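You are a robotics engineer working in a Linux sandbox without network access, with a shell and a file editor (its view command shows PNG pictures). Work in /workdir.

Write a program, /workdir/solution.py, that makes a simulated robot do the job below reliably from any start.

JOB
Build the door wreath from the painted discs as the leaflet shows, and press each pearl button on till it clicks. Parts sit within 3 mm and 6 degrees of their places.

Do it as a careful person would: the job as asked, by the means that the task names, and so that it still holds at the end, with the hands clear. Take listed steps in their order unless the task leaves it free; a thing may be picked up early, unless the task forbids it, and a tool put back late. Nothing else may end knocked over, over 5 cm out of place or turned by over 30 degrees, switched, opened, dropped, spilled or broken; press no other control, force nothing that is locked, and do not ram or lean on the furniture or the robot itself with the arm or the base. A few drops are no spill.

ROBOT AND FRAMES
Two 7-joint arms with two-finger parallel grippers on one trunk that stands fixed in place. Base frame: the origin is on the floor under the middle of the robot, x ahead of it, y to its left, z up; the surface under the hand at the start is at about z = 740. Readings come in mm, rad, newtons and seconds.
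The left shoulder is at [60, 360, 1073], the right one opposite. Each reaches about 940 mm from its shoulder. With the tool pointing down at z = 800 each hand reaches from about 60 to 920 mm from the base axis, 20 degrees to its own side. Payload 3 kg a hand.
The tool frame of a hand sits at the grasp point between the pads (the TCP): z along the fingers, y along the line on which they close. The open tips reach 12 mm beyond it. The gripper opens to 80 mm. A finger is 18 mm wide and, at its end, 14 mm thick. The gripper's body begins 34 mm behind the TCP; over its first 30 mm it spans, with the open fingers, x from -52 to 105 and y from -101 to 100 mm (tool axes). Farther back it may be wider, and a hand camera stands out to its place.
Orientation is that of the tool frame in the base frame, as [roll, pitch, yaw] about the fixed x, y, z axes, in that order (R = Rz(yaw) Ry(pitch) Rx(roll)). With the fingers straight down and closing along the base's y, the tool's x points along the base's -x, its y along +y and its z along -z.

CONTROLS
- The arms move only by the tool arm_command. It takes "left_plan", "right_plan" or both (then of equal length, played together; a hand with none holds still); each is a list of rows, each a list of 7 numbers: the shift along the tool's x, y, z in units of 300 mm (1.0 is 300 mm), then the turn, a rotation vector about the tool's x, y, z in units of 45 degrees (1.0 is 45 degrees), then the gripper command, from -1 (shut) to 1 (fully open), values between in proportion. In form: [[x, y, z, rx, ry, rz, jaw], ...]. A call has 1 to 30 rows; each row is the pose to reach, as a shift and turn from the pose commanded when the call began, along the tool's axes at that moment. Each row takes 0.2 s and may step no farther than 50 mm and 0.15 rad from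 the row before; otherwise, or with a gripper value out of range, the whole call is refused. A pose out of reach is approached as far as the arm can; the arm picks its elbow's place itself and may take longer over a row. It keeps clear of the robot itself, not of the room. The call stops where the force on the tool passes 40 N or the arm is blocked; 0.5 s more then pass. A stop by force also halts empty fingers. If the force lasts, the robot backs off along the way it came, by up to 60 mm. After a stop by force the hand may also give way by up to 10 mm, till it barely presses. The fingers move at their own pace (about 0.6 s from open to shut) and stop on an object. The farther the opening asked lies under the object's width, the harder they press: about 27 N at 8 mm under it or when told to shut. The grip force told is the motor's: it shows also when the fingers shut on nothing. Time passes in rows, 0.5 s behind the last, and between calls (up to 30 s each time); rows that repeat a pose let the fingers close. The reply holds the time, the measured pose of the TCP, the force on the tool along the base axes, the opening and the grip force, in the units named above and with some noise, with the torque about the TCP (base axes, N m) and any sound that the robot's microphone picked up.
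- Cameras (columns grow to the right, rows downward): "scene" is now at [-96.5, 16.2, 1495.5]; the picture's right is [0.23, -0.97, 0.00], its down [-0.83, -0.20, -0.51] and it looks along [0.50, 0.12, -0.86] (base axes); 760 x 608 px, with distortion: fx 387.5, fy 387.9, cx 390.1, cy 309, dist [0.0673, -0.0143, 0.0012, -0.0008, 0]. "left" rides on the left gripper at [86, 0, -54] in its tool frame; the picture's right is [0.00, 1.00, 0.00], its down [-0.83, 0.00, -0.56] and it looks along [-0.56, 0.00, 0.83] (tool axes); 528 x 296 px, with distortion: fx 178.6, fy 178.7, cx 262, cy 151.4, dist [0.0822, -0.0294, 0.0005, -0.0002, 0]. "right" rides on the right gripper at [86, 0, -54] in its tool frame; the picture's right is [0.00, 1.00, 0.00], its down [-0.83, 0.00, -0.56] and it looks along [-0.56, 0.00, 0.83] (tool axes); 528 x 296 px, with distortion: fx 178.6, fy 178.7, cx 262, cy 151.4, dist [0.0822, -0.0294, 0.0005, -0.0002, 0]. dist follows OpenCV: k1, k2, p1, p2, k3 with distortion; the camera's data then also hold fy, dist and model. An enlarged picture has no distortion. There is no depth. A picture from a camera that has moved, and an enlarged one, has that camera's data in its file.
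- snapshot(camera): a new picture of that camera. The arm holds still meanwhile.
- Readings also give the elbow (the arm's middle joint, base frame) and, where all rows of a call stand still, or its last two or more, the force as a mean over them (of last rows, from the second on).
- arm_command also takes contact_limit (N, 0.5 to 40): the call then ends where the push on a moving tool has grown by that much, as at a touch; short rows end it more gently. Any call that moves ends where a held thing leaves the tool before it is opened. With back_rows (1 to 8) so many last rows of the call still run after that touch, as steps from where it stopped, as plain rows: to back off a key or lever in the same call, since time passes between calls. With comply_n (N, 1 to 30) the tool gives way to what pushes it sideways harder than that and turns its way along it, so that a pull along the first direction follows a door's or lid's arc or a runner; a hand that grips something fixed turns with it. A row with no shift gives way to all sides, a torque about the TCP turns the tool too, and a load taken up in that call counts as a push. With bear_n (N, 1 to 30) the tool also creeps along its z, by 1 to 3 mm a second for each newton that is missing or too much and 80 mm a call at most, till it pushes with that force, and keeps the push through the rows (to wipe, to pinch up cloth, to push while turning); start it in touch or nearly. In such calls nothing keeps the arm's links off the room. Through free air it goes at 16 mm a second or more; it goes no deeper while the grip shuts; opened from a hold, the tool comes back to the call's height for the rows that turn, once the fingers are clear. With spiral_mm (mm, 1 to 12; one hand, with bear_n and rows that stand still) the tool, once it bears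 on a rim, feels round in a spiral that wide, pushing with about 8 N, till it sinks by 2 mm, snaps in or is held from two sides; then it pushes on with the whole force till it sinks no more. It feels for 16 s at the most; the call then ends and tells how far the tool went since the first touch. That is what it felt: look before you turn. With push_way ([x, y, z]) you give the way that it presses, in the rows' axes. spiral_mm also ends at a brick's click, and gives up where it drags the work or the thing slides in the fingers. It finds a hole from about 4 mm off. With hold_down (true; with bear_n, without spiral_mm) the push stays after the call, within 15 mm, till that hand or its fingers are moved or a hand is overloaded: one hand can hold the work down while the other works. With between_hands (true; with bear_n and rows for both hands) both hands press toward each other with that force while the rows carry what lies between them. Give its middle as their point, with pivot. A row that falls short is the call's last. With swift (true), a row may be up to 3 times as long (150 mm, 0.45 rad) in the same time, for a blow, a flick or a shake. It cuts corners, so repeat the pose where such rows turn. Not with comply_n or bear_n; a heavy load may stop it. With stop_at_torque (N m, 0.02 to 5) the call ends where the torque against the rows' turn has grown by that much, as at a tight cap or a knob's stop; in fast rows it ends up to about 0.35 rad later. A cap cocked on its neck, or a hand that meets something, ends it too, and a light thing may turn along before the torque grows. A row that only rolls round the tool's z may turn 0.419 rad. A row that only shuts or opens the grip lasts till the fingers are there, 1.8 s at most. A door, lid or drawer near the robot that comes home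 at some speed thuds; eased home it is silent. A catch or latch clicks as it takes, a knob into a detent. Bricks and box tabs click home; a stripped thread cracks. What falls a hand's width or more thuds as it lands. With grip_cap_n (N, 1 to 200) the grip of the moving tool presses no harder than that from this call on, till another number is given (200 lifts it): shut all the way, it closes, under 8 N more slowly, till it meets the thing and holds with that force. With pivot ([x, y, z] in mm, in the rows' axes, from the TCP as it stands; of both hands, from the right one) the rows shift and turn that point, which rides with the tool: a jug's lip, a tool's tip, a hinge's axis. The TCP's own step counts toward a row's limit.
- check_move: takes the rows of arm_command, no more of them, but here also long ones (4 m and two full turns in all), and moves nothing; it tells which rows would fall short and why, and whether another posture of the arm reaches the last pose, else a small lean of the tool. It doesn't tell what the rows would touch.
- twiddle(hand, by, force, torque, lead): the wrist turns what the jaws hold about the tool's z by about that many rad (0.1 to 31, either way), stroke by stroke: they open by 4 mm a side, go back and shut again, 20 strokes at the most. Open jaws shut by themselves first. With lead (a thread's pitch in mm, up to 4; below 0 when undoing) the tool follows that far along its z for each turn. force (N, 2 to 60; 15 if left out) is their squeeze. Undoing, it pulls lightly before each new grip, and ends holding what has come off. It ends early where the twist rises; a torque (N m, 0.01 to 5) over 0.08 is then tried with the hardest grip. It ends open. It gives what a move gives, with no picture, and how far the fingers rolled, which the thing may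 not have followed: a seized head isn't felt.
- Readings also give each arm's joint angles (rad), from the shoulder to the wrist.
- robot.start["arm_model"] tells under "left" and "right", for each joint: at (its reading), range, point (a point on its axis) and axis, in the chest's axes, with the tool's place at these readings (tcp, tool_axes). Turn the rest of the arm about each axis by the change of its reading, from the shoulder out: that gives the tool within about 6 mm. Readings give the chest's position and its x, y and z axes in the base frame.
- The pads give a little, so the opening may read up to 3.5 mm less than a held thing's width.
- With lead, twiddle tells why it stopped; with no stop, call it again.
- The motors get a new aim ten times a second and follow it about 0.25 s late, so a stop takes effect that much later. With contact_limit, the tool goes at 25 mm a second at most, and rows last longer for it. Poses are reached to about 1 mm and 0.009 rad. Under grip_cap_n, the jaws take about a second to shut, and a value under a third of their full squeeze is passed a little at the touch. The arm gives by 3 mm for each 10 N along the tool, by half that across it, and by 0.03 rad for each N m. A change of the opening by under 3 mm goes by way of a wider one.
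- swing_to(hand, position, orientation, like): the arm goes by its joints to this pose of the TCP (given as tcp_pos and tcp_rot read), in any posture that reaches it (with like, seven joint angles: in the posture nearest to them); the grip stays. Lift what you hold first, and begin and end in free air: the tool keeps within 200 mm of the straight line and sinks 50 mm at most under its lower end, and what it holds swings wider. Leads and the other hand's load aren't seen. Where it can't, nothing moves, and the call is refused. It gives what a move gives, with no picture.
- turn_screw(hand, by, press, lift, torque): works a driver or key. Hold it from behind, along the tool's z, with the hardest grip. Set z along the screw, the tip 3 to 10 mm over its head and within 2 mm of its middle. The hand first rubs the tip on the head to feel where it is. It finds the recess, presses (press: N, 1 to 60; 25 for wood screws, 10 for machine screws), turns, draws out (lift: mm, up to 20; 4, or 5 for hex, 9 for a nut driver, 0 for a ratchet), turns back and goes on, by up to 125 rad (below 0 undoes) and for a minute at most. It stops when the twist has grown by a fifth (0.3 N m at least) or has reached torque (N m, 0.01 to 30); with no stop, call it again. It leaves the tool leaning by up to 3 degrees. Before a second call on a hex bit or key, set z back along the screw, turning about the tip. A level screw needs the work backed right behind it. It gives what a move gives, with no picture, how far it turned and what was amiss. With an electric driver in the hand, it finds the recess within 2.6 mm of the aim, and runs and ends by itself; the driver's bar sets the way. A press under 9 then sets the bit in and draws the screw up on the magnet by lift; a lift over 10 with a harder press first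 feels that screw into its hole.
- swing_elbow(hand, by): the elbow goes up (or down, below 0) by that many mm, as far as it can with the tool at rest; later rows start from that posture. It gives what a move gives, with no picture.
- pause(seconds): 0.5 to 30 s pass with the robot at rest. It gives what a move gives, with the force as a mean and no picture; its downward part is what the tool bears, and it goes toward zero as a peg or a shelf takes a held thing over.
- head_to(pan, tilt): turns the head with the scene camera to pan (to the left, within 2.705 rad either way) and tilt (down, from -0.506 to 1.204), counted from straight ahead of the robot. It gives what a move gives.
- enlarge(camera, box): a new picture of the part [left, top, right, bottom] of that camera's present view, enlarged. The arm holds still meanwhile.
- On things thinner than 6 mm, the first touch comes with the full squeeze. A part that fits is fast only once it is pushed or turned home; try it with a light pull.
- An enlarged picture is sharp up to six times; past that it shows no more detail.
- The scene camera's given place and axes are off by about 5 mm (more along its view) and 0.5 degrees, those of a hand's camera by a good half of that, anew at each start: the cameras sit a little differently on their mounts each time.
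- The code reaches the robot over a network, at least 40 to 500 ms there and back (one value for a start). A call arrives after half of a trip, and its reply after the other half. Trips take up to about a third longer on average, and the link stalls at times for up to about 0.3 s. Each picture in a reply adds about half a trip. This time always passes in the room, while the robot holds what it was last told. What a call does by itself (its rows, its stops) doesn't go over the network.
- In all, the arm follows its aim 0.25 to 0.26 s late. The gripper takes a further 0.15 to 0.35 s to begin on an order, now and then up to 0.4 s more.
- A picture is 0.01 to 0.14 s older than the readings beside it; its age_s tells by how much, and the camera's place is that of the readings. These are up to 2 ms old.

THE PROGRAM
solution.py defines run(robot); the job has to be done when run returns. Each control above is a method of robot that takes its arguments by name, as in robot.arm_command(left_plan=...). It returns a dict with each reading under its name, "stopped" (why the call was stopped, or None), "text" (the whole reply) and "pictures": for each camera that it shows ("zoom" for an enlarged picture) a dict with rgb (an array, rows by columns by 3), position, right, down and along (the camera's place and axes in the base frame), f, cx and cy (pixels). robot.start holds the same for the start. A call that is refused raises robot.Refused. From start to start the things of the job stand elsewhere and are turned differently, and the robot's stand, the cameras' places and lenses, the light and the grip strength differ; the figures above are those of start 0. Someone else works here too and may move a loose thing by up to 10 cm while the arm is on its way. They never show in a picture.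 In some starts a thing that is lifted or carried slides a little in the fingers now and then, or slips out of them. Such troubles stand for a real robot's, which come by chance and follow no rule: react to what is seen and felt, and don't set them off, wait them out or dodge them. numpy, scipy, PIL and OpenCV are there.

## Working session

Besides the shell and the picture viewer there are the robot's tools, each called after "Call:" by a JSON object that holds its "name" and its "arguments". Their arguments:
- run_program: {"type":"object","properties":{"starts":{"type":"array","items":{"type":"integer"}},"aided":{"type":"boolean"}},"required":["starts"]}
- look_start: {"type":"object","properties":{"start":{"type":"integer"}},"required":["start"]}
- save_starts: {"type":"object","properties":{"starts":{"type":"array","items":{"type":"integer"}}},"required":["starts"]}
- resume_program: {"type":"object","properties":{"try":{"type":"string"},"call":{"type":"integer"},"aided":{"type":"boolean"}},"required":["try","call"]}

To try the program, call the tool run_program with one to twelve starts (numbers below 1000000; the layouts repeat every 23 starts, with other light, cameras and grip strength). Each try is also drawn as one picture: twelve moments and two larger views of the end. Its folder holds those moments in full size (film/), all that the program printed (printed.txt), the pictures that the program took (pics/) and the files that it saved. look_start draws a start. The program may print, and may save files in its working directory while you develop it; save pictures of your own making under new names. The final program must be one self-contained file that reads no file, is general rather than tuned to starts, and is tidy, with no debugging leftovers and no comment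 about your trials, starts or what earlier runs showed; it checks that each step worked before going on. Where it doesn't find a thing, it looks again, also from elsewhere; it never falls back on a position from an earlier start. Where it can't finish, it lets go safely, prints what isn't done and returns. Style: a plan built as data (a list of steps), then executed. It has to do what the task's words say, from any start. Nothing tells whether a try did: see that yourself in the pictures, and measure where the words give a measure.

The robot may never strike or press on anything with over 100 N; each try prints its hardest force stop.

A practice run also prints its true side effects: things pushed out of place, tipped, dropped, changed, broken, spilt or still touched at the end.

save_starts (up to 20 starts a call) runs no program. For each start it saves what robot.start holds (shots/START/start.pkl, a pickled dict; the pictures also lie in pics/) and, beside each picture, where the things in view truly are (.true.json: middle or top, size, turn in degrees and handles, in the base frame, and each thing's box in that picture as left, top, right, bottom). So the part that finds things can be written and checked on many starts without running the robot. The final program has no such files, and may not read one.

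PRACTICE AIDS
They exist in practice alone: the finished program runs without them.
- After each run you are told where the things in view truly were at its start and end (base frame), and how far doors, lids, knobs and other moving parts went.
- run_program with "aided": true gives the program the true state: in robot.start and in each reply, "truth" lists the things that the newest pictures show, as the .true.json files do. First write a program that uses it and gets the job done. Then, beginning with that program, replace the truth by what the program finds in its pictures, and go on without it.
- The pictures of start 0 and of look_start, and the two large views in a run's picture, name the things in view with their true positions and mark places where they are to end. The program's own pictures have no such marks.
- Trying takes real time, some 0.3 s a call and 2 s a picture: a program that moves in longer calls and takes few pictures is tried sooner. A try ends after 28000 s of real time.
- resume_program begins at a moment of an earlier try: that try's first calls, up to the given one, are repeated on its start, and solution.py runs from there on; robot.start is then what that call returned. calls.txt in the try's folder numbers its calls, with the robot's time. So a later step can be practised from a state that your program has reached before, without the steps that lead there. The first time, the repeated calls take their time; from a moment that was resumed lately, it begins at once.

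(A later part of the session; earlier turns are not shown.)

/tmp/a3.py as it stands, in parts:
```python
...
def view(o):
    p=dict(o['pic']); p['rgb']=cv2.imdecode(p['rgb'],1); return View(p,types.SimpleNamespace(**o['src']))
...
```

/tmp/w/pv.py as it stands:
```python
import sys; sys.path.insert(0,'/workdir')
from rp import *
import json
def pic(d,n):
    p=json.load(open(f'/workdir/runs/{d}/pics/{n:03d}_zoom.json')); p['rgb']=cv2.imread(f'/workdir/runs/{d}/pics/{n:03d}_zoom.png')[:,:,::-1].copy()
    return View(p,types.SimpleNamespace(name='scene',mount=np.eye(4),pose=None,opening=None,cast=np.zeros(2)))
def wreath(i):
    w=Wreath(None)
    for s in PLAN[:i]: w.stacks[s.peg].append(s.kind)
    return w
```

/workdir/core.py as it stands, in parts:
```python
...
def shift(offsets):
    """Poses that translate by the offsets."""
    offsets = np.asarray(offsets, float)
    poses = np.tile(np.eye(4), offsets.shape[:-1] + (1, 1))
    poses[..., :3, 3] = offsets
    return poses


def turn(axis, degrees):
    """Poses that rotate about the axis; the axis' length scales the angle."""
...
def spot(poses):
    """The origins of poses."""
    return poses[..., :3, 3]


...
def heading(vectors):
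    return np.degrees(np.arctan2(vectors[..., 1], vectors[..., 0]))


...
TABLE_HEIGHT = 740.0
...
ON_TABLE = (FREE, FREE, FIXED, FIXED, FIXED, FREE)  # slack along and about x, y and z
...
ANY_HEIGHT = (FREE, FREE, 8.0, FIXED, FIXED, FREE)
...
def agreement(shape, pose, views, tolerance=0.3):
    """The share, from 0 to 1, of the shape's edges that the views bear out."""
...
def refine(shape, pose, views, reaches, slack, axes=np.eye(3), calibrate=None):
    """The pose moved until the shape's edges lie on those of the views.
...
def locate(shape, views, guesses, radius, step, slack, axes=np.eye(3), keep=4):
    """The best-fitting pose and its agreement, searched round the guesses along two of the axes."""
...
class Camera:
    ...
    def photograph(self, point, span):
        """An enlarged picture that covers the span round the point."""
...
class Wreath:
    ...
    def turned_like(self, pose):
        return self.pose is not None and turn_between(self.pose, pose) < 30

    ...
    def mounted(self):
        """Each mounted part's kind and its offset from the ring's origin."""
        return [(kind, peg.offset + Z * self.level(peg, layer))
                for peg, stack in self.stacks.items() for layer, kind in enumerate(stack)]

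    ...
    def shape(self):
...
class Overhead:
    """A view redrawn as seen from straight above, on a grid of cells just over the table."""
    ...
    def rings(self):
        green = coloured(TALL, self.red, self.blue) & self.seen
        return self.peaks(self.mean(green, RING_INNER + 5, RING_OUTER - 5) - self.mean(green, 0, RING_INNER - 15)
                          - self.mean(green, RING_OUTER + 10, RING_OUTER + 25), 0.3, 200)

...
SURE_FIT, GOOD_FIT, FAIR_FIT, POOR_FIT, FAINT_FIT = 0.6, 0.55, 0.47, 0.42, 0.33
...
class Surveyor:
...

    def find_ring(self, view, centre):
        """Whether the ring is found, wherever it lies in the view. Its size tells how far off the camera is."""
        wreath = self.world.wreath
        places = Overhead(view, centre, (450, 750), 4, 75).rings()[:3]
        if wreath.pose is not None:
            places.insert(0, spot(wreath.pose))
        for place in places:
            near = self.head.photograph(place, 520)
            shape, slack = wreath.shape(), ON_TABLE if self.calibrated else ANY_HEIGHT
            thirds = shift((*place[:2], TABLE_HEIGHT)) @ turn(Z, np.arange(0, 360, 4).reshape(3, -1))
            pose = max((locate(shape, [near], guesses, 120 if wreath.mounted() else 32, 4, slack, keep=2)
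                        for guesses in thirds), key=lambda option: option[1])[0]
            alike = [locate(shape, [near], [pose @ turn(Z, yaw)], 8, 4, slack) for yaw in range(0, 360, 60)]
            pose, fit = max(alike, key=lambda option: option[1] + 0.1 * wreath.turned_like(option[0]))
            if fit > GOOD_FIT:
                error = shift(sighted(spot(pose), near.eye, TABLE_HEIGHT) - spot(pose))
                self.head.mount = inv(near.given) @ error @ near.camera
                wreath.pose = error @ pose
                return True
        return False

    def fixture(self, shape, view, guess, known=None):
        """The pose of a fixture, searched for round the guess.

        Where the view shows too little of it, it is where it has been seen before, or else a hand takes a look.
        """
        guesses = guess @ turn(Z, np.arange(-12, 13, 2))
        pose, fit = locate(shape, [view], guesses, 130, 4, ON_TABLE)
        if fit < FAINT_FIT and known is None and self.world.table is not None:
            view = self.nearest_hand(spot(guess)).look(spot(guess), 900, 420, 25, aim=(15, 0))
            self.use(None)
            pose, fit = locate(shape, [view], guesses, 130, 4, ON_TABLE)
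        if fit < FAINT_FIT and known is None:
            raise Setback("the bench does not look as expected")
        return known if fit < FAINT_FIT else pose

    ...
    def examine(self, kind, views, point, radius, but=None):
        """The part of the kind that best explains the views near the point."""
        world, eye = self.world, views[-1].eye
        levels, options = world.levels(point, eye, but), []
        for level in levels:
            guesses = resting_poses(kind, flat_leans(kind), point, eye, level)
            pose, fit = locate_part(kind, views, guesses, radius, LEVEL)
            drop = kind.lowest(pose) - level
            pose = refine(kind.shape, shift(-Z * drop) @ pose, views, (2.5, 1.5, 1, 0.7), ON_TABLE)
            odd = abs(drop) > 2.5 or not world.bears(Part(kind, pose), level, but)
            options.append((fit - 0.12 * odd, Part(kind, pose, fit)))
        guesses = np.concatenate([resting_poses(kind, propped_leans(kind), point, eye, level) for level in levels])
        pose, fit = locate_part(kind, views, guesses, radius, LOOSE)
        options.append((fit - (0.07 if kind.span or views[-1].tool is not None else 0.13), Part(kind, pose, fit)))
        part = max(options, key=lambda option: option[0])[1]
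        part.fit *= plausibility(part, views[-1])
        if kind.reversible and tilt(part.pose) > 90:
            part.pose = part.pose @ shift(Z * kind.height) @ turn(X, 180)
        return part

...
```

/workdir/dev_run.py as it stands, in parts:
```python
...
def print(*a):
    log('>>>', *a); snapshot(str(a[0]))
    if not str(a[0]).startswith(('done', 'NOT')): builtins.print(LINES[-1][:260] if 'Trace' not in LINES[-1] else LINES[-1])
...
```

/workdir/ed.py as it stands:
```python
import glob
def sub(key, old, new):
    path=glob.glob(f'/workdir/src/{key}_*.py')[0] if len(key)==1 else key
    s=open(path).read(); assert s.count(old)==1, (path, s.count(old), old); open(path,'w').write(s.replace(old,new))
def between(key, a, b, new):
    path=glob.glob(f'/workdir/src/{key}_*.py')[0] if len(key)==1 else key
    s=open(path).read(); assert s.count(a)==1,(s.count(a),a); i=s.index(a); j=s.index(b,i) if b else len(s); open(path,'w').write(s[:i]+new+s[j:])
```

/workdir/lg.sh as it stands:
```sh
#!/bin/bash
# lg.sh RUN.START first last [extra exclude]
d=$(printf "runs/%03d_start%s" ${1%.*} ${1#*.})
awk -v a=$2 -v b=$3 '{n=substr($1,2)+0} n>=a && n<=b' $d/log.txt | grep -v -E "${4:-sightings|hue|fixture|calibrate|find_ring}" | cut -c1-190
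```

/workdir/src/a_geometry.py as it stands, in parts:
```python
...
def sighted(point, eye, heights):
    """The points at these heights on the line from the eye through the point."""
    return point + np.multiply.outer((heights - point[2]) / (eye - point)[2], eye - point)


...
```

```bash
cd /workdir && cat src/c_vision.py; sed -n 1,153p src/f_finding.py
```

```text
# ----------------------------------------------------------------------------------- vision

FIXED, FREE = 0.01, 30.0
ON_TABLE = (FREE, FREE, FIXED, FIXED, FIXED, FREE)  # slack along and about x, y and z
LEVEL = (FREE, FREE, 1.0, FIXED, FIXED, FREE)
ANY_HEIGHT = (FREE, FREE, 8.0, FIXED, FIXED, FREE)
LOOSE = (FREE, FREE, 1.0, 15, 15, FREE)
MOUNT_SLACK = np.array([5, 5, 5, 0.6, 0.6, 0.6])  # of a camera


def gradients(image):
    smooth = cv2.GaussianBlur(image, (0, 0), 0.9)
    return [cv2.Sobel(smooth, cv2.CV_32F, *order, scale=1 / 8) for order in ((1, 0), (0, 1))]


def edge_strength(gx, gy, normals):
    """How much more the colour changes along the normals than across them."""
    nx, ny = normals[..., :1], normals[..., 1:]
    return np.maximum(norm(gx * nx + gy * ny, axis=-1) - 0.7 * norm(gy * nx - gx * ny, axis=-1), 0)


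def sample(image, pixels):
    return cv2.remap(image, pixels.astype(np.float32), None, cv2.INTER_LINEAR,
                     borderMode=cv2.BORDER_REPLICATE)


def camera_pose(picture):
    """The camera's pose as the robot gives it: x to the right, y down and z along the view."""
    left, _, right = np.linalg.svd(np.column_stack([picture[key] for key in ("right", "down", "along")]))
    pose = shift(picture["position"])
    pose[:3, :3] = left @ right
    return pose


class View:
    """An enlarged picture, and the camera that took it."""

    def __init__(self, picture, source):
        self.rgb = picture["rgb"].astype(np.float32)
        self.focal, self.centre = picture["f"], np.array([picture["cx"], picture["cy"]])
        self.size = np.array(self.rgb.shape[1::-1])
        self.given = camera_pose(picture)
        self.source, self.tool, self.opening = source, source.pose, source.opening
        self.gradients = gradients(self.rgb)
        self.edge_maps = {}

    @property
    def camera(self):
        return self.given @ self.source.mount

    @property
    def eye(self):
        return spot(self.camera)

    def local(self, points):
        camera = self.camera
        return (points - spot(camera)) @ camera[:3, :3]

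    def project(self, points):
        local = self.local(points)
        return local[..., :2] / np.maximum(local[..., 2:], 1) * self.focal + self.centre

    def pixel_size(self, points):
        return self.local(points)[..., 2] / self.focal

    def shows(self, points):
        """Which points are in the picture and not behind a finger."""
        pixels = self.project(points)
        shown = ((pixels > 2) & (pixels < self.size - 3)).all(-1)
        if self.tool is not None:
            eye = placed(inv(self.tool), self.eye[None])[0]
            rays = (points - self.eye) @ self.tool[:3, :3] + 1e-9
            for box, side in product(FINGER_BOXES, (1, -1)):
                corners = (box + Y * self.opening / 2) * [1, side, 1]
                a, b = (corners[0] - eye) / rays, (corners[1] - eye) / rays
                enter, leave = np.minimum(a, b).max(-1), np.maximum(a, b).min(-1)
                shown &= (enter > leave) | (enter > 1)
        return shown

    def colours(self, points):
        return sample(self.rgb, self.project(points)[None])[0]

    def nearest_edges(self, points, normals, reach):
        """For each point, the distance along its normal to the best edge in reach, and its weight."""
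        size = self.pixel_size(points)
        pixels = max(reach / size.mean(), 1.6)
        steps = np.linspace(-pixels, pixels, 2 * int(min(pixels * 1.4 + 1, 30)) + 1)
        probes = self.project(points)[:, None] + steps[:, None] * normals[:, None]
        strength = edge_strength(*[sample(g, probes) for g in self.gradients], normals[:, None])
        before, here, after = strength[:, :-2], strength[:, 1:-1], strength[:, 2:]
        peaks = here * ((here >= before) & (here > after))
        best = np.arange(len(points)), (peaks * np.exp(-(steps[1:-1] / pixels) ** 2)).argmax(1)
        bend = np.minimum(before[best] - 2 * here[best] + after[best], -1e-6)
        nudge = np.clip((before[best] - after[best]) / bend / 2, -1, 1) * (steps[1] - steps[0])
        return (steps[1:-1][best[1]] + nudge) * size, peaks[best] / (peaks[best] + 2.5)

    def edge_map(self, zoom):
        """Closeness to an edge of each of eight directions, in the picture shrunk by the zoom."""
        if zoom not in self.edge_maps:
            gx, gy = gradients(cv2.resize(self.rgb, None, fx=zoom, fy=zoom, interpolation=cv2.INTER_AREA))
            maps = []
            for normal in polar(1, np.arange(8) * 22.5)[:, :2].astype(np.float32):
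                strength = edge_strength(gx, gy, normal)
                strength = np.maximum(strength - cv2.GaussianBlur(strength, (0, 0), 2.5), 0)
                closeness = cv2.dilate(strength / (strength + 3), np.ones((3, 3)))
                maps.append(cv2.GaussianBlur(closeness, (0, 0), 0.8))
            self.edge_maps[zoom] = np.array(maps)
        return self.edge_maps[zoom]

    def match(self, shape, pose, offsets, zoom):
        """How well the shape's edges fall on the picture's, for each offset from the pose."""
        points, normals = shape.edges(self, pose)
        stride = len(points) // 80 + 1
        points, normals = points[::stride], normals[::stride]
        maps = self.edge_map(zoom)
        pixels = ((self.project(points + offsets[:, None]) + 0.5) * zoom).astype(int)
        columns, rows = np.clip(pixels, 0, np.array(maps.shape[:0:-1]) - 1).transpose(2, 0, 1)
        directions = np.round(heading(normals) / 22.5).astype(int) % 8
        return maps[directions, rows, columns].sum(1) / (len(points) + 4)


def agreement(shape, pose, views, tolerance=0.3):
    """The share, from 0 to 1, of the shape's edges that the views bear out."""
    total, count = 0.0, 4
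    for view in views:
        points, normals = shape.edges(view, pose)
        if len(points):
            slack = max(tolerance, 0.8 * view.pixel_size(points).mean())
            gaps, weights = view.nearest_edges(points, normals, 2.5 * slack)
            total, count = total + weights @ np.exp(-0.5 * (gaps / slack) ** 2), count + len(points)
    return total / count


def refine(shape, pose, views, reaches, slack, axes=np.eye(3), calibrate=None):
    """The pose moved until the shape's edges lie on those of the views.

    Slack is how far the pose may be off along and about the axes. With calibrate, that camera's
    mount is adjusted too.
    """
    scale = np.array([1, 1, 1, *np.radians([1, 1, 1])] * 2)
    stiffness = np.diag(1 / np.r_[slack, MOUNT_SLACK] ** 2)
    middle = shape.solids[0].mean(0) if len(shape.solids) == 1 else np.zeros(3)
    moved = np.zeros(12)
    for reach in reaches:
        pivot = placed(pose, middle[None])[0]
        rows = [np.zeros((0, 14))]
        for view in views:
            points, normals = shape.edges(view, pose)
            if len(points):
                local = view.local(points)
                pull = np.c_[normals, -dot(normals, local[:, :2]) / local[:, 2]]
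                outer = pull @ view.camera[:3, :3].T
                mount = -np.c_[pull, np.cross(local, pull)] * (calibrate is not None)
                rows.append(np.c_[outer @ axes, np.cross(points - pivot, outer) @ axes, mount,
                                  np.transpose(view.nearest_edges(points, normals, reach))])
        rows = np.vstack(rows)
        jacobian, gaps, step = rows[:, :12] * scale, rows[:, 12], np.zeros(12)
        for _ in range(5):
            weights = 4 * rows[:, 13] / (1 + ((gaps - jacobian @ step) * 2.5 / reach) ** 2) ** 2
            weighted = jacobian.T * weights
            step = np.linalg.solve(weighted @ jacobian + stiffness, weighted @ gaps - stiffness @ moved)
        moved += step
        pose = shift(pivot + axes @ step[:3]) @ turn(axes @ step[3:6], 1) @ shift(-pivot) @ pose
        if calibrate:
            calibrate.mount = calibrate.mount @ shift(step[6:9]) @ turn(step[9:], 1)
    return pose


def locate(shape, views, guesses, radius, step, slack, axes=np.eye(3), keep=4):
    """The best-fitting pose and its agreement, searched round the guesses along two of the axes."""
    marks = np.arange(-(radius // step), radius // step + 1) * step
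    offsets = grid(marks, marks) @ axes.T
    zooms = [min(1, round(2 * view.pixel_size(spot(guesses[0])) / step, 2)) for view in views]
    scores = np.array([sum(view.match(shape, guess, offsets, zoom) for view, zoom in zip(views, zooms))
                       for guess in guesses])
    reaches = [max(step * factor, 0.6) for factor in (2.5, 2, 1.5, 1, 0.7, 0.5)]
    poses = [refine(shape, shift(offsets[scores[k].argmax()]) @ guesses[k], views, reaches, slack, axes)
             for k in np.argsort(-scores.max(1))[:keep]]
    fits = [agreement(shape, pose, views, 0.3 * step) for pose in poses]
    return poses[np.argmax(fits)], max(fits)


class Camera:
    """A camera that may sit a little off its given place; the mount is that difference."""
    pose = opening = None  # of the gripper that it rides on

    def __init__(self, robot, name):
        picture = robot.start["pictures"][name]
        self.robot, self.name = robot, name
        self.frame = np.array(picture["rgb"].shape[1::-1])
        self.focal, self.centre = picture["f"], np.array([picture["cx"], picture["cy"]])
        self.distortion = picture["dist"][:2]
        self.placement = camera_pose(picture)
        self.mount = np.eye(4)
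        self.cast = np.zeros(2)

    def enlarge(self, corner, size):
        box = np.round(np.r_[corner, corner + size]).astype(int).tolist()
        return View(self.robot.enlarge(camera=self.name, box=box)["pictures"]["zoom"], self)

    def photograph(self, point, span):
        """An enlarged picture that covers the span round the point."""
        local = placed(inv(self.placement @ self.mount), point[None])[0]
        ray = local[:2] / local[2]
        bulge = 1 + np.dot(self.distortion, min(ray @ ray, 2) ** np.array([1, 2]))
        share = np.clip(self.focal * span * norm(local) / local[2] ** 2 / self.frame[1], 1 / 6, 1)
        size = self.frame * share
        return self.enlarge(np.clip(self.centre + self.focal * bulge * ray - size / 2, 0, self.frame - size), size)


class Head(Camera):
    """The scene camera."""

    def __init__(self, robot):
        super().__init__(robot, "scene")

    def align(self, seen, true):
        """Trim the mount so that the camera's lines of sight to the seen points meet the true ones."""
        inward = inv(self.placement @ self.mount)
        rows, gaps = [np.diag(1 / MOUNT_SLACK)], [np.zeros(6)]
        for ray, point in zip(unit(placed(inward, seen)), placed(inward, true)):
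            rows.append(np.cross(ray, np.r_[np.eye(3), np.radians(np.cross(np.eye(3), point))]).T)
            gaps.append(np.cross(ray, point))
        change = np.linalg.lstsq(np.vstack(rows), np.concatenate(gaps), rcond=None)[0]
        self.mount = self.mount @ shift(change[:3]) @ turn(change[3:], 1)

    def face(self, point):
        """Turn toward the point and take a whole picture."""
        sight = point - spot(self.placement)
        dip = np.arctan2(-sight[2], norm(sight[:2]))
        self.robot.head_to(pan=float(np.radians(heading(sight))), tilt=float(np.clip(dip, 0, 1.2)))
        view = self.enlarge(np.zeros(2), self.frame)
        self.placement = view.given
        return view


# ---------------------------------------------------------------------------------- finding


def flat_leans(kind):
    """The leans and their bearings in which a part can rest on a flat surface."""
    if kind.span:
        return [(0, 0)]
    lying = [(90, bearing) for bearing in range(0, 180 if kind.reversible else 360, 12)]
    return [(0, 0)] + lying + ([] if kind.reversible else [(180, 0)])


def propped_leans(kind):
    """The leans and their bearings in which a part may be propped up by something."""
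    if kind.span:
        return list(product((14, 32) if kind.keyed else (7, 18, 30), range(0, 360, 60)))
    return list(product((20, 40, 65) if kind.reversible else (20, 40, 65, 115, 140), range(0, 360, 30)))


def resting_poses(kind, leans, point, eye, level):
    """The poses of a part that is seen from the eye at the point and rests on a surface at the level."""
    leans, bearings, yaws = np.array([(*lean, yaw) for lean in leans
                                      for yaw in (range(0, 360, 12) if kind.keyed else [0])]).T
    turns = turn(polar(1, bearings + 90), leans) @ turn(Z, yaws) @ shift(-Z * kind.height / 2)
    return shift(sighted(point, eye, level - kind.lowest(turns))) @ turns


def locate_part(kind, views, guesses, radius, slack):
    """The best pose of a part and its fit. A pearl's ends look much alike, so its hole counts extra."""
    step, options = 2 if kind.span else 1, []
    hole_shows = (dot(guesses[:, :3, 2], views[-1].eye - spot(guesses)) < 0) & (kind is PEARL)
    for group in filter(len, (guesses[hole_shows], guesses[~hole_shows])):
        pose, fit = locate(kind.shape, views, group, radius, step, slack, keep=5)
        hole = max(agreement(PEARL_HOLE, pose, [view]) for view in views) if kind is PEARL else 0
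        options.append((pose, fit + 0.6 * max(hole - 0.5, 0)))
    return max(options, key=lambda option: option[1])


def hues(rgb):
    """Redness and blueness: the logarithms of red and of blue over green."""
    return np.log((rgb[..., 0] + 8) / (rgb[..., 1] + 8)), np.log((rgb[..., 2] + 8) / (rgb[..., 1] + 8))


PETAL_HUES = {RED: (0.9, -0.14), PINK: (0.31, 0.12), VIOLET: (0.22, 0.38),
              WHITE: (-0.01, -0.04), BLUE: (-0.33, 0.21), YELLOW: (0.1, -0.62)}


def petal_misfit(kind, hue):
    """How far a hue is from that of a disc's petals, which may look paler or stronger."""
    wanted = np.array(PETAL_HUES[kind])
    return norm(hue - wanted * np.clip(hue @ wanted / (wanted @ wanted), 0.7, 1.3))


def coloured(kind, red, blue):
    """Whether hues suit the paint of a small part."""
    return {SHORT: (red > 0.12) & (red < 0.55) & (blue < -0.08) & (blue > -0.5),
            TALL: (red < -0.18) & (blue < -0.12),
            PEARL: (abs(red) < 0.2) & (blue > -0.35) & (blue < 0.12),
            BOW: (red > 0.55) & (blue > -0.2) & (blue < 0.25),
            BUTTERFLY: (red > 0.25) & (blue < -0.55)}[kind]


def plausibility(part, view):
    """From 0 to 1: whether enough of the part is in view and, for a small one, has its colour."""
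    kind = part.kind
    if kind.span:
        return min(view.shows(placed(part.pose, circle(0.7 * kind.span, 0))).mean() / 0.7, 1)
    points = part.middle + 0.7 * (placed(part.pose, kind.shape.solids[0]) - part.middle)
    painted = coloured(kind, *(hues(view.colours(points)) - view.source.cast[:, None]))
    return min(np.mean(view.shows(points) & painted) / 0.85, 1)


class Overhead:
    """A view redrawn as seen from straight above, on a grid of cells just over the table."""

    def __init__(self, view, centre, half, cell, slant=55):
        self.view, self.cell = view, cell
        xs, ys = (np.arange(-h, h, cell) + c for c, h in zip(centre, half))
        self.points = np.stack(np.broadcast_arrays(xs[:, None], ys, TABLE_HEIGHT + 13), -1)
        self.rgb = sample(cv2.GaussianBlur(view.rgb, (0, 0), 0.6), view.project(self.points))
        self.seen = view.shows(self.points) & (angle_between(view.eye - self.points, Z) < slant)
        self.red, self.blue = hues(self.rgb)
        grey = self.seen & (abs(self.red) < 0.2) & (abs(self.blue) < 0.2) & (self.rgb[..., 1] > 70)
        if grey.any():
            view.source.cast = np.array([np.median(self.red[grey]) + 0.03, np.median(self.blue[grey])])
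        self.red, self.blue = self.red - view.source.cast[0], self.blue - view.source.cast[1]
        self.light = np.log(self.rgb.max(-1) + 8)

    def mean(self, image, inner, outer):
        """The image's mean over a ring round each cell."""
        marks = np.arange(-(outer // self.cell), outer // self.cell + 1) * self.cell
        radii = np.hypot(marks[:, None], marks)
        ring = ((radii >= inner) & (radii <= outer)).astype(np.float32)
        return cv2.filter2D(image.astype(np.float32), -1, ring / ring.sum())

    def peaks(self, response, least, apart):
        """The places where a response is strongest."""
        response = np.where(self.seen, response, 0).astype(np.float32)
        found = []
        while response.max() > least and len(found) < 60:
            cell = np.unravel_index(response.argmax(), response.shape)
            found.append(self.points[cell])
            cv2.circle(response, (int(cell[1]), int(cell[0])), int(apart / self.cell), 0, -1)
        return found

    def rings(self):
        green = coloured(TALL, self.red, self.blue) & self.seen
        return self.peaks(self.mean(green, RING_INNER + 5, RING_OUTER - 5) - self.mean(green, 0, RING_INNER - 15)
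                          - self.mean(green, RING_OUTER + 10, RING_OUTER + 25), 0.3, 200)

    def discs(self):
        """Places that have a disc's black rim round them."""
        rim = self.mean(self.light, 53, 59)
        return self.peaks(np.minimum(self.mean(self.light, 20, 45), self.mean(self.light, 63, 70)) - rim, 0.3, 70)

    def hubs(self):
        """Places with the olive hub of a disc, however that leans."""
        return self.peaks(self.mean((self.blue < -0.85) & (abs(self.red) < 0.25), 0, 12), 0.3, 40)

    def blobs(self, kind):
        """Places with a patch of the kind's colour and size."""
        if kind is PEARL:
            pale = np.log(self.rgb[..., 2] + 8)
            soft, step = self.mean(pale, 0, 3), 13 / self.cell
            around = [np.roll(soft, np.round(offset[:2]).astype(int), (0, 1))
                      for offset in polar(step, np.arange(0, 360, 30))]
            rise = self.mean(pale, 0, 5) - np.sort(around, axis=0)[-3]
            return self.peaks(rise * (self.mean(coloured(kind, self.red, self.blue), 0, 5) > 0.6), 0.04, 15)
        paint = coloured(kind, self.red, self.blue) & self.seen
        if kind.span:
            places = self.peaks(self.mean(paint, 0, 38) - self.mean(paint, 48, 56), 0.06, 70)
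            painted = self.points[paint]
            return [painted[norm(painted - place, axis=1) < 60].mean(0) for place in places]
        if kind is SHORT:
            paint &= self.light < self.mean(self.light, 16, 35) - 0.15
        return self.peaks(self.mean(paint, 0, 11) - 0.7 * self.mean(paint, 22, 28), 0.3, 20)

    def outlines(self, kind, bases):
        """Places on or by the bases that have the colour and the outline of a small part."""
        edges = np.hypot(*gradients(self.light)) > 0.015
        suits = (self.mean(coloured(kind, self.red, self.blue), 0, 6) > 0.6) & (self.mean(edges, 7, 14) > 0.2)
        suits &= self.seen & (distance(bases, self.points, 30) < 30)
        cells, response = np.argwhere(suits), np.zeros(suits.shape)
        patches = cells // 60 @ [100, 1]
        zoom = min(1, round(self.view.pixel_size(self.points.mean((0, 1))), 2))
        for patch in np.unique(patches):
            rows, columns = cells[patches == patch].T
            points = self.points[rows, columns]
            poses = resting_poses(kind, flat_leans(kind), points.mean(0), self.view.eye, TABLE_HEIGHT + 5)
            response[rows, columns] = np.max([self.view.match(kind.shape, pose, points - points.mean(0), zoom)
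                                              for pose in poses], axis=0)
        return self.peaks(response, 0.3, 15)
```

```bash
cd /workdir && ls runs | tr '\n' ' ' | fold -w 220; df -h /workdir | tail -1; cat mont.py | head -30; cat > /tmp/w/r2.py <<'EOF'
from pv import *
def six(shape,near,pose,slack):
    pose = max((locate(shape, [near], [pose @ turn(Z, yaw)], 8, 4, slack) for yaw in range(0,360,60)), key=lambda o:o[1])[0]
    P=[refine(shape, pose @ turn(Z,yaw), [near], (4,3,2), slack) for yaw in range(0,360,60)]
    return P,[agreement(shape,p,[near],1.2) for p in P]
for n,i in ((78,0),(349,9),(630,18),(670,18),(800,18),(795,18)):
    v=pic('018_start105',n); w=wreath(i); sh=w.shape()
    if v.focal<400: continue
    for off in ((0,0),(30,20),(-40,10)):
        thirds = shift((613+off[0],294+off[1],740)) @ turn(Z, np.arange(0, 360, 4).reshape(3, -1))
        pose = max((locate(sh, [v], g, 120 if w.mounted() else 32, 4, ON_TABLE, keep=2) for g in thirds), key=lambda o:o[1])[0]
        P,F=six(sh,v,pose,ON_TABLE)
        print(n,spot(P[0]),sorted((round(heading(p[:3,0])),round(f,2)) for p,f in zip(P,F)))
EOF
cd /tmp/w && python3 r2.py
```

```text
002_start0 003_start0 004_start0 005_start0 006_start0 007_start0 008_start0 009_start0 010_start0 011_start0 011_start1 011_start2 012_start0 012_start1 012_start2 012_start3 012_start4 012_start5 012_start6 012_start7 
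013_start10 013_start11 013_start23 013_start28 013_start4 013_start7 013_start8 013_start9 014_start1 014_start10 014_start2 014_start23 014_start3 014_start4 014_start5 014_start7 015_start12 015_start13 015_start14 01
5_start15 015_start16 015_start17 015_start18 015_start19 015_start20 015_start21 015_start22 016_start24 016_start25 016_start26 016_start27 016_start33 016_start35 016_start37 016_start42 017_start19 017_start2 017_sta
rt9 018_start100 018_start101 018_start102 018_start103 018_start104 018_start105 018_start106 018_start107 019_start102 019_start105 019_start106 020_start105 021_start106 /dev/vda        252G   18G   64G  22% /
import sys, cv2, numpy as np
def mont(ims, cols, out, scale=1.0):
    ims=[cv2.imread(i) if isinstance(i,str) else i for i in ims]
    ims=[cv2.resize(i,None,fx=scale,fy=scale,interpolation=cv2.INTER_CUBIC if scale>1 else cv2.INTER_AREA) if scale!=1 else i for i in ims]
    h=max(i.shape[0] for i in ims); w=max(i.shape[1] for i in ims)
    rows=(len(ims)+cols-1)//cols
    M=np.zeros((rows*h,cols*w,3),np.uint8)
    for k,i in enumerate(ims):
        if i.ndim==2: i=cv2.cvtColor(i,cv2.COLOR_GRAY2BGR)
        M[k//cols*h:k//cols*h+i.shape[0],k%cols*w:k%cols*w+i.shape[1]]=i
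    cv2.imwrite(out,M)
if __name__=='__main__':
    mont(sys.argv[4:],int(sys.argv[2]),sys.argv[1],float(sys.argv[3]))
def find(key):
    import glob
    a=str(key).split('.'); return glob.glob('/workdir/runs/%03d_start%s'%(int(a[0]),a[1] if len(a)>1 else '*'))[0]
78 [615.4  302.49 740.01] [(-178, np.float64(0.6)), (-118, np.float64(0.64)), (-58, np.float64(0.59)), (2, np.float64(0.73)), (62, np.float64(0.57)), (122, np.float64(0.63))]
78 [615.4  302.49 740.01] [(-178, np.float64(0.6)), (-118, np.float64(0.64)), (-58, np.float64(0.59)), (2, np.float64(0.73)), (62, np.float64(0.57)), (122, np.float64(0.63))]
78 [615.4  302.49 740.01] [(-178, np.float64(0.6)), (-118, np.float64(0.63)), (-58, np.float64(0.58)), (2, np.float64(0.72)), (62, np.float64(0.57)), (122, np.float64(0.63))]
349 [616.95 303.43 740.01] [(-179, np.float64(0.29)), (-119, np.float64(0.65)), (-59, np.float64(0.29)), (1, np.float64(0.69)), (61, np.float64(0.28)), (121, np.float64(0.64))]
349 [616.95 303.43 740.01] [(-179, np.float64(0.29)), (-119, np.float64(0.65)), (-59, np.float64(0.29)), (1, np.float64(0.69)), (61, np.float64(0.28)), (121, np.float64(0.64))]
349 [616.95 303.43 740.01] [(-179, np.float64(0.29)), (-119, np.float64(0.65)), (-59, np.float64(0.29)), (1, np.float64(0.69)), (61, np.float64(0.28)), (121, np.float64(0.64))]
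630 [616.48 302.9  740.01] [(-180, np.float64(0.33)), (-120, np.float64(0.67)), (-60, np.float64(0.32)), (0, np.float64(0.69)), (60, np.float64(0.32)), (120, np.float64(0.66))]
630 [616.48 302.9  740.01] [(-180, np.float64(0.33)), (-120, np.float64(0.67)), (-60, np.float64(0.32)), (0, np.float64(0.69)), (60, np.float64(0.32)), (120, np.float64(0.66))]
630 [616.48 302.9  740.01] [(-180, np.float64(0.33)), (-120, np.float64(0.67)), (-60, np.float64(0.32)), (0, np.float64(0.69)), (60, np.float64(0.32)), (120, np.float64(0.66))]
670 [616.47 302.8  740.01] [(-180, np.float64(0.33)), (-120, np.float64(0.66)), (-60, np.float64(0.33)), (0, np.float64(0.69)), (60, np.float64(0.31)), (120, np.float64(0.66))]
670 [616.47 302.81 740.01] [(-180, np.float64(0.33)), (-120, np.float64(0.66)), (-60, np.float64(0.33)), (0, np.float64(0.69)), (60, np.float64(0.32)), (120, np.float64(0.66))]
670 [616.47 302.8  740.01] [(-180, np.float64(0.33)), (-120, np.float64(0.66)), (-60, np.float64(0.33)), (0, np.float64(0.69)), (60, np.float64(0.32)), (120, np.float64(0.66))]
800 [616.36 302.68 740.01] [(-180, np.float64(0.36)), (-120, np.float64(0.69)), (-60, np.float64(0.35)), (0, np.float64(0.71)), (60, np.float64(0.34)), (120, np.float64(0.68))]
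800 [616.36 302.68 740.01] [(-180, np.float64(0.36)), (-120, np.float64(0.69)), (-60, np.float64(0.35)), (0, np.float64(0.71)), (60, np.float64(0.34)), (120, np.float64(0.68))]
800 [616.36 302.68 740.01] [(-180, np.float64(0.36)), (-120, np.float64(0.69)), (-60, np.float64(0.35)), (0, np.float64(0.71)), (60, np.float64(0.34)), (120, np.float64(0.68))]
795 [616.47 302.8  740.01] [(-180, np.float64(0.33)), (-120, np.float64(0.66)), (-60, np.float64(0.32)), (0, np.float64(0.69)), (60, np.float64(0.31)), (120, np.float64(0.66))]
795 [616.48 302.8  740.01] [(-180, np.float64(0.33)), (-120, np.float64(0.66)), (-60, np.float64(0.32)), (0, np.float64(0.69)), (60, np.float64(0.31)), (120, np.float64(0.66))]
795 [616.47 302.8  740.01] [(-180, np.float64(0.33)), (-120, np.float64(0.66)), (-60, np.float64(0.32)), (0, np.float64(0.69)), (60, np.float64(0.31)), (120, np.float64(0.66))]
```

```bash
cd /workdir && mkdir -p old/src_run18 && cp src/*.py old/src_run18/ && python3 - <<'EOF'
from ed import *
between('g','    def find_ring(self, view, centre):','    def fixture(self','''    def find_ring(self, view, centre):
        """Whether the ring is found, wherever it lies in the view. Its size tells how far off the camera is."""
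        wreath = self.world.wreath
        places = Overhead(view, centre, (450, 750), 4, 75).rings()[:3]
        if wreath.pose is not None:
            places.insert(0, spot(wreath.pose))
        for place in places:
            near = self.head.photograph(place, 520)
            pose, fit = locate_wreath(wreath, near, place, ON_TABLE if self.calibrated else ANY_HEIGHT)
            if fit > GOOD_FIT:
                error = shift(sighted(spot(pose), near.eye, TABLE_HEIGHT) - spot(pose))
                self.head.mount = inv(near.given) @ error @ near.camera
                wreath.pose = error @ pose
                return True
        return False

''')
sub('f','def hues(rgb):','''def locate_wreath(wreath, view, place, slack):
    """The best pose of the wreath round the place, and its fit.

    It looks much alike at each sixth of a turn, so these are compared at one place; its known turn counts extra.
    """
    shape, sixths = wreath.shape(), turn(Z, np.arange(0, 360, 60))
    thirds = shift((*place[:2], TABLE_HEIGHT)) @ turn(Z, np.arange(0, 360, 4).reshape(3, -1))
    rough = [locate(shape, [view], guesses, 120 if wreath.mounted() else 32, 4, slack, keep=2) for guesses in thirds]
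    fine = [locate(shape, [view], [guess], 8, 4, slack) for guess in max(rough, key=itemgetter(1))[0] @ sixths]
    poses = [refine(shape, guess, [view], (4, 3, 2), slack) for guess in max(fine, key=itemgetter(1))[0] @ sixths]
    options = [(pose, agreement(shape, pose, [view], 1.2)) for pose in poses]
    return max(options, key=lambda option: option[1] + 0.1 * wreath.turned_like(option[0]))


def hues(rgb):''')
sub('f','return max(options, key=lambda option: option[1])\n','return max(options, key=itemgetter(1))\n')
sub('g','max(options, key=lambda option: option[0])[1]','max(options, key=itemgetter(0))[1]')
EOF
head -22 src/a_geometry.py; grep -n "def " src/a_geometry.py
```

```text
"""Build the door wreath with a two-armed robot.

Lengths are in mm, angles in degrees, and a pose is a 4 x 4 matrix in the robot's base frame.
PLAN lists the leaflet's steps; Builder carries them out and checks each one.
"""
from dataclasses import dataclass
from itertools import accumulate, islice, product

import cv2
import numpy as np
from numpy.linalg import inv, norm
from scipy.optimize import linear_sum_assignment
from scipy.spatial.transform import Rotation

# ------------------------------------------------------------------------------------ poses

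X, Y, Z = np.eye(3)


class Setback(Exception):
    """An action did not work out; the step may be tried again."""

24:def shift(offsets):
32:def turn(axis, degrees):
41:def spot(poses):
46:def placed(poses, points):
51:def unit(vectors):
55:def dot(a, b):
59:def angle_between(a, b):
63:def tilt(poses):
68:def heading(vectors):
72:def polar(radius, degrees, height=0.0):
77:def rotation_vector(poses):
82:def turn_between(a, b):
87:def blend(a, b, share):
92:def sighted(point, eye, heights):
97:def grid(xs, ys, z=0.0):
101:def fingers_down(yaw=0.0, pitch=0.0):
```

```bash
cd /workdir && sed -n 55,140p src/e_hands.py; ./lg.sh 19.102 150 330 'hue|touch|sightings|measure' | cut -c1-200 | head -60
```

```text
    def eased(self, joints):
        """The joints a step nearer to elbow up, wrist unrolled and off the limits; the tool stays."""
        tool, jacobian = self.chain(joints)
        idle = np.linalg.svd(jacobian)[2][-1]
        rolls = np.array([0, 0, 1.5, 0, 1, 0, 0])
        excess = joints - np.clip(joints, *(self.ranges + [0.2, -0.2]).T)
        slope, bend = idle @ (rolls * joints + 20 * excess), idle ** 2 @ (rolls + 20 * (excess != 0))
        return self.toward(joints - idle * np.clip(slope / (bend + 0.1), -0.25, 0.25), tool, [1])

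    def can_follow(self, joints, poses):
        """Whether the arm gets through the poses within its limits and without flipping its wrist."""
        least, most = min(self.leeway(joints) - 0.02, 0.03), max(abs(joints[4]) + 0.1, 1.4)
        for pose in poses:
            joints = self.eased(self.toward(joints, pose))
            if self.leeway(joints) < least or abs(joints[4]) > most:
                return False
        return True

    def leeway(self, joints):
        """How far the joints are from the nearest limit."""
        return min((joints - self.ranges[:, 0]).min(), (self.ranges[:, 1] - joints).min())


class Hand(Camera):
    """One arm with its gripper and camera."""

    def __init__(self, robot, name, world):
        super().__init__(robot, name)
        self.world = world
        self.arm = Arm(robot.start, name)
        self.shoulder = self.arm.points[0]
        self.twist_range = np.sort(np.degrees(self.arm.ranges[6]) * -(self.arm.axes[6] @ self.arm.tool[:3, 2]))
        self.lens = inv(self.tool_pose(robot.start)) @ self.placement  # the camera in the tool frame
        self.lens[:3, 3] = CAMERA
        self.biases = []  # of the camera's given place against the tool's readings
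        self.read(robot.start)
        self.aim = self.pose  # the pose that is commanded; rows count from it
        self.rest = self.joints  # a plain posture to return to
        self.jaw = self.opening  # the opening that is asked for
        self.held = None  # the part in the fingers, with its pose in the tool frame
        self.mishaps = []  # tool poses at which something went wrong
        self.clicked = False  # a click was heard since the hand took its last part

    def tool_pose(self, reply):
        pose = shift(reply[self.name + "_tcp_pos"])
        pose[:3, :3] = Rotation.from_euler("xyz", reply[self.name + "_tcp_rot"]).as_matrix()
        return pose

    def read(self, reply):
        self.pose = self.tool_pose(reply)
        self.placement = self.pose @ self.lens
        self.opening = reply[self.name + "_gripper_width"]
        self.joints = np.array(reply[self.name + "_joint angles"])
        return reply

    def enlarge(self, corner, size):
        view = super().enlarge(corner, size)
        self.biases.append(spot(view.given) - spot(self.placement))
        self.placement = view.given = shift(-np.median(self.biases, axis=0)) @ view.given
        self.pose = view.tool = view.given @ inv(self.lens)
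        return view

    def posture(self, tools):
        """With the elbow up: the wrists, elbows and last joint angles, and how far within reach."""
        fingers = tools[..., :3, 2]
        bend = spot(tools) - TOOL_LENGTH * fingers
        forearm = away = unit((bend - self.shoulder) * [1, 1, 0])
        for _ in range(4):
            outward = forearm + 0.6 * away
            outward = unit(outward - dot(outward, fingers)[..., None] * fingers)
            wrist = bend - WRIST_OFFSET * outward
            reach = norm(wrist - self.shoulder, axis=-1, keepdims=True)
            ahead = (wrist - self.shoulder) / reach
            side = unit(np.cross(Z, ahead))
            run = np.minimum((reach ** 2 + UPPER_ARM ** 2 - FOREARM ** 2) / (2 * reach), UPPER_ARM)
            elbow = self.shoulder + run * ahead + np.sqrt(abs(UPPER_ARM ** 2 - run ** 2)) * np.cross(ahead, side)
            forearm = unit(wrist - elbow)
            forearm = unit(forearm + 0.215 * np.cross(side, forearm))
        middle = self.twist_range.mean()
        twist = np.degrees(np.arctan2(-dot(outward, tools[..., :3, 1]), -dot(outward, tools[..., :3, 0])))
        twist = (twist - middle + 180) % 360 - 180 + middle
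        sideways = unit(np.cross(fingers, away))
        flexion = dot(forearm, np.cross(sideways, fingers)) - 0.3 * abs(dot(forearm, sideways))
        spare = np.min([(708 - reach[..., 0]) / 40, (reach[..., 0] - 240) / 60, (flexion + 0.05) / 0.4,
                        (np.ptp(self.twist_range) / 2 - 14 - abs(twist - middle)) / 20], axis=0)
[153 158s]    pick width 20.8 held [-0.2  0.   8.4] lean 0 (0.0 cpu)
[155 164s]    check_peg  moved [-0.6 -0.3 -0. ] turn 0.0 fit 0.70
[156 164s]    check_grip short spacer was [-0.2  0.   8.4] moved [0.1 0.1 0.1] turned [-0.  -0.5  0. ] fit 0.73 w 20.8 
[156 164s]    check_grip short spacer was [-0.2  0.   8.4] moved [ 1.8  0.1 -0.9] turned [-0.   0.3  0. ] fit 0.79 w 20.8 
[156 164s] slide_on left [ 376.9  225.5  768.3 -113.9    0.5   -0.4]
[163 175s]    track_wreath  moved [0.8 0.5 0. ] turn 0.1 fit 0.67
[164 175s]    seat_gap  moved [-0.1  0.3  1.6] turn 0.2 fit 0.66
[164 175s] >>> done: picture 2, short spacer at 150 degrees from the hanger
[164 175s]    choose short spacer at [269.8 496.8 746. ] tilt 0: left direct True cost 10.7 width 21.8 play 5.5 tool [269.6 496.8 756.8 -25.6  -2.7  20.8] (0.3 cpu)
[166 180s]    choose short spacer at [269.9 496.7 746. ] tilt 0: left direct True cost 11.5 width 21.8 play 5.5 tool [269.8 496.7 756.8 -25.6  -2.7  20.8] (0.5 cpu)
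[169 190s]    confirm short spacer moved [1.1 1.1 0. ] turn 0.0 fit 0.71
[174 197s]    pick width 20.9 held [-4.8  0.  10.2] lean 21 (0.0 cpu)
[178 204s]    check_peg  moved [-0.1 -0.6  0. ] turn 0.0 fit 0.84
[179 204s]    check_grip short spacer was [-4.8  0.  10.2] moved [ 0.4  0.1 -0.6] turned [0.  0.3 0. ] fit 0.73 w 20.9 
[179 204s]    check_grip short spacer was [-4.8  0.  10.2] moved [ 2.   0.1 -1.6] turned [-0.   2.3 -0. ] fit 0.69 w 20.9 
[179 204s] slide_on left [546.9 224.  770.4 -32.4  15.4  13.9]
[186 215s]    track_wreath  moved [-0.6 -0.3  0. ] turn 0.0 fit 0.67
[187 215s]    seat_gap  moved [0.3 0.7 2. ] turn 0.3 fit 0.70
[187 215s] >>> done: picture 2, short spacer at 30 degrees from the hanger
[187 215s]    choose short spacer at [274.8 436.6 750.9] tilt 90: left direct False cost 61.9 width 21.8 play 5.5 tool [278.4 435.5 761.  -35.2  11.7  40.3] (0.1 cpu)
[191 224s]    choose short spacer at [273.8 436.4 750.9] tilt 90: left direct False cost 62.4 width 21.8 play 5.5 tool [277.3 435.3 761.  -35.2  11.6  40.4] (0.1 cpu)
[193 230s]    confirm short spacer moved [1.  0.5 0. ] turn 0.0 fit 0.71
[198 238s]    pick width 19.5 held [-3.7  0.  10.3] lean 48 (0.0 cpu)
[198 238s] put_down left
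[202 250s]    put_down [382.5 468.4 755.2] tool [ 383.7  474.2  800.5 -124.7  -26.1    7.2] (0.3 cpu)
[202 250s]    choose short spacer at [382.5 468.4 755.2] tilt 0: left direct True cost 3.0 width 21.8 play 5.5 tool [ 382.5  468.4  763.2 -123.6    0.    -0. ] (0.7 cpu)
[206 257s]    choose short spacer at [381.6 465.2 755.2] tilt 0: left direct True cost 2.8 width 21.8 play 5.5 tool [381.6 465.2 763.2 -55.6   0.   -0. ] (0.6 cpu)
[208 260s]    confirm short spacer moved [0.  0.5 0. ] turn 0.0 fit 0.72
[213 268s]    pick width 21.1 held [0.5 0.  8. ] lean 0 (0.0 cpu)
[215 272s]    check_peg  moved [ 0.6  0.5 -0. ] turn 0.0 fit 0.84
[216 272s]    check_grip short spacer was [0.5 0.  8. ] moved [ 0.1  0.1 -0.4] turned [ 0. -0. -0.] fit 0.73 w 21.1 
[216 272s]    check_grip short spacer was [0.5 0.  8. ] moved [ 0.8  0.1 -0.9] turned [ 0.   0.6 -0. ] fit 0.75 w 21.1 
[216 272s] slide_on left [461.5  77.4 767.4  10.3   0.2  -0.1]
[224 285s]    track_wreath  moved [-0.5 -0.1 -0. ] turn 0.2 fit 0.69
[225 285s]    seat_gap  moved [-0.2 -0.1  1.6] turn 0.4 fit 0.69
[225 285s] >>> done: picture 2, short spacer at -90 degrees from the hanger
[225 285s]    choose red disc at [528.7 635.  753. ] tilt 5: left direct True cost 3.8 width 26.8 play 5.5 tool [528.6 636.  761.6  61.8  -7.   -0.3] (0.5 cpu)
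[229 296s]    choose red disc at [529.4 635.6 751.9] tilt 5: left direct True cost 2.9 width 26.8 play 5.5 tool [529.6 636.7 760.5  35.5  -7.1   1.2] (0.5 cpu)
[231 298s]    confirm red disc moved [ 0.1  0.  -0. ] turn 0.0 fit 0.85
[236 306s]    pick width 25.8 held [-0.7  0.   8.5] lean 3 (0.0 cpu)
[238 311s]    check_peg  moved [0.5 0.  0. ] turn 0.0 fit 0.76
[239 311s]    check_grip red disc was [-0.7  0.   8.5] moved [-0.1 -0.  -0.3] turned [-0.   0.2 -0. ] fit 0.74 w 25.0 
[239 311s]    check_grip red disc was [-0.7  0.   8.5] moved [-0.2 -0.  -0.3] turned [-0.   0.1 -0. ] fit 0.74 w 25.0 
[239 311s] slide_on left [377.3 225.6 781.   -1.9   1.3   2.4]
[246 322s]    track_wreath  moved [-0.2 -0.1 -0. ] turn 0.2 fit 0.57
[247 322s]    seat_gap  moved [0.9 0.4 0.3] turn 0.2 fit 0.79
[247 322s] >>> done: picture 3, red disc at 150 degrees from the hanger
[247 322s]    choose pink disc at [455.5 389.8 756.2] tilt 0: left direct True cost 2.2 width 26.8 play 5.5 tool [455.5 389.8 764.9   3.2  -0.   -0. ] (1.2 cpu)
[249 327s]    choose pink disc at [455.5 390.  756.2] tilt 0: left direct True cost 1.8 width 26.8 play 5.5 tool [455.5 390.  764.9 -19.3  -0.    0. ] (0.9 cpu)
[251 330s]    confirm pink disc moved [ 0.3 -0.1 -0. ] turn 0.0 fit 0.86
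[256 337s]    pick width 24.5 held [0.  0.  9.1] lean 0 (0.0 cpu)
[258 340s]    check_peg  moved [ 0.2 -0.1 -0. ] turn 0.0 fit 0.68
[259 340s]    check_grip pink disc was [0.  0.  9.1] moved [-0.   0.  -0.3] turned [ 0.   0.1 -0. ] fit 0.82 w 24.5 
[259 340s]    check_grip pink disc was [0.  0.  9.1] moved [-0.   0.  -0.3] turned [ 0.   0.1 -0. ] fit 0.82 w 24.5 
[259 340s] slide_on left [547.2 224.1 781.7 -45.4  -0.2  -0.2]
[266 351s]    track_wreath  moved [-1.  -0.7  0. ] turn 0.0 fit 0.54
[267 351s]    seat_gap  moved [0.4 0.5 0.4] turn 0.1 fit 0.79
[267 351s] >>> done: picture 3, pink disc at 30 degrees from the hanger
[267 351s]    choose violet disc at [346.5 626.7 753.2] tilt 5: left direct True cost 3.7 width 26.8 play 5.5 tool [346.5 627.8 761.8  42.3  -7.   -0.1] (0.5 cpu)
[271 361s]    choose violet disc at [347.7 628.1 752.3] tilt 5: left direct True cost 2.8 width 26.8 play 5.5 tool [347.8 629.1 760.9  22.   -7.2   1.1] (0.5 cpu)
```

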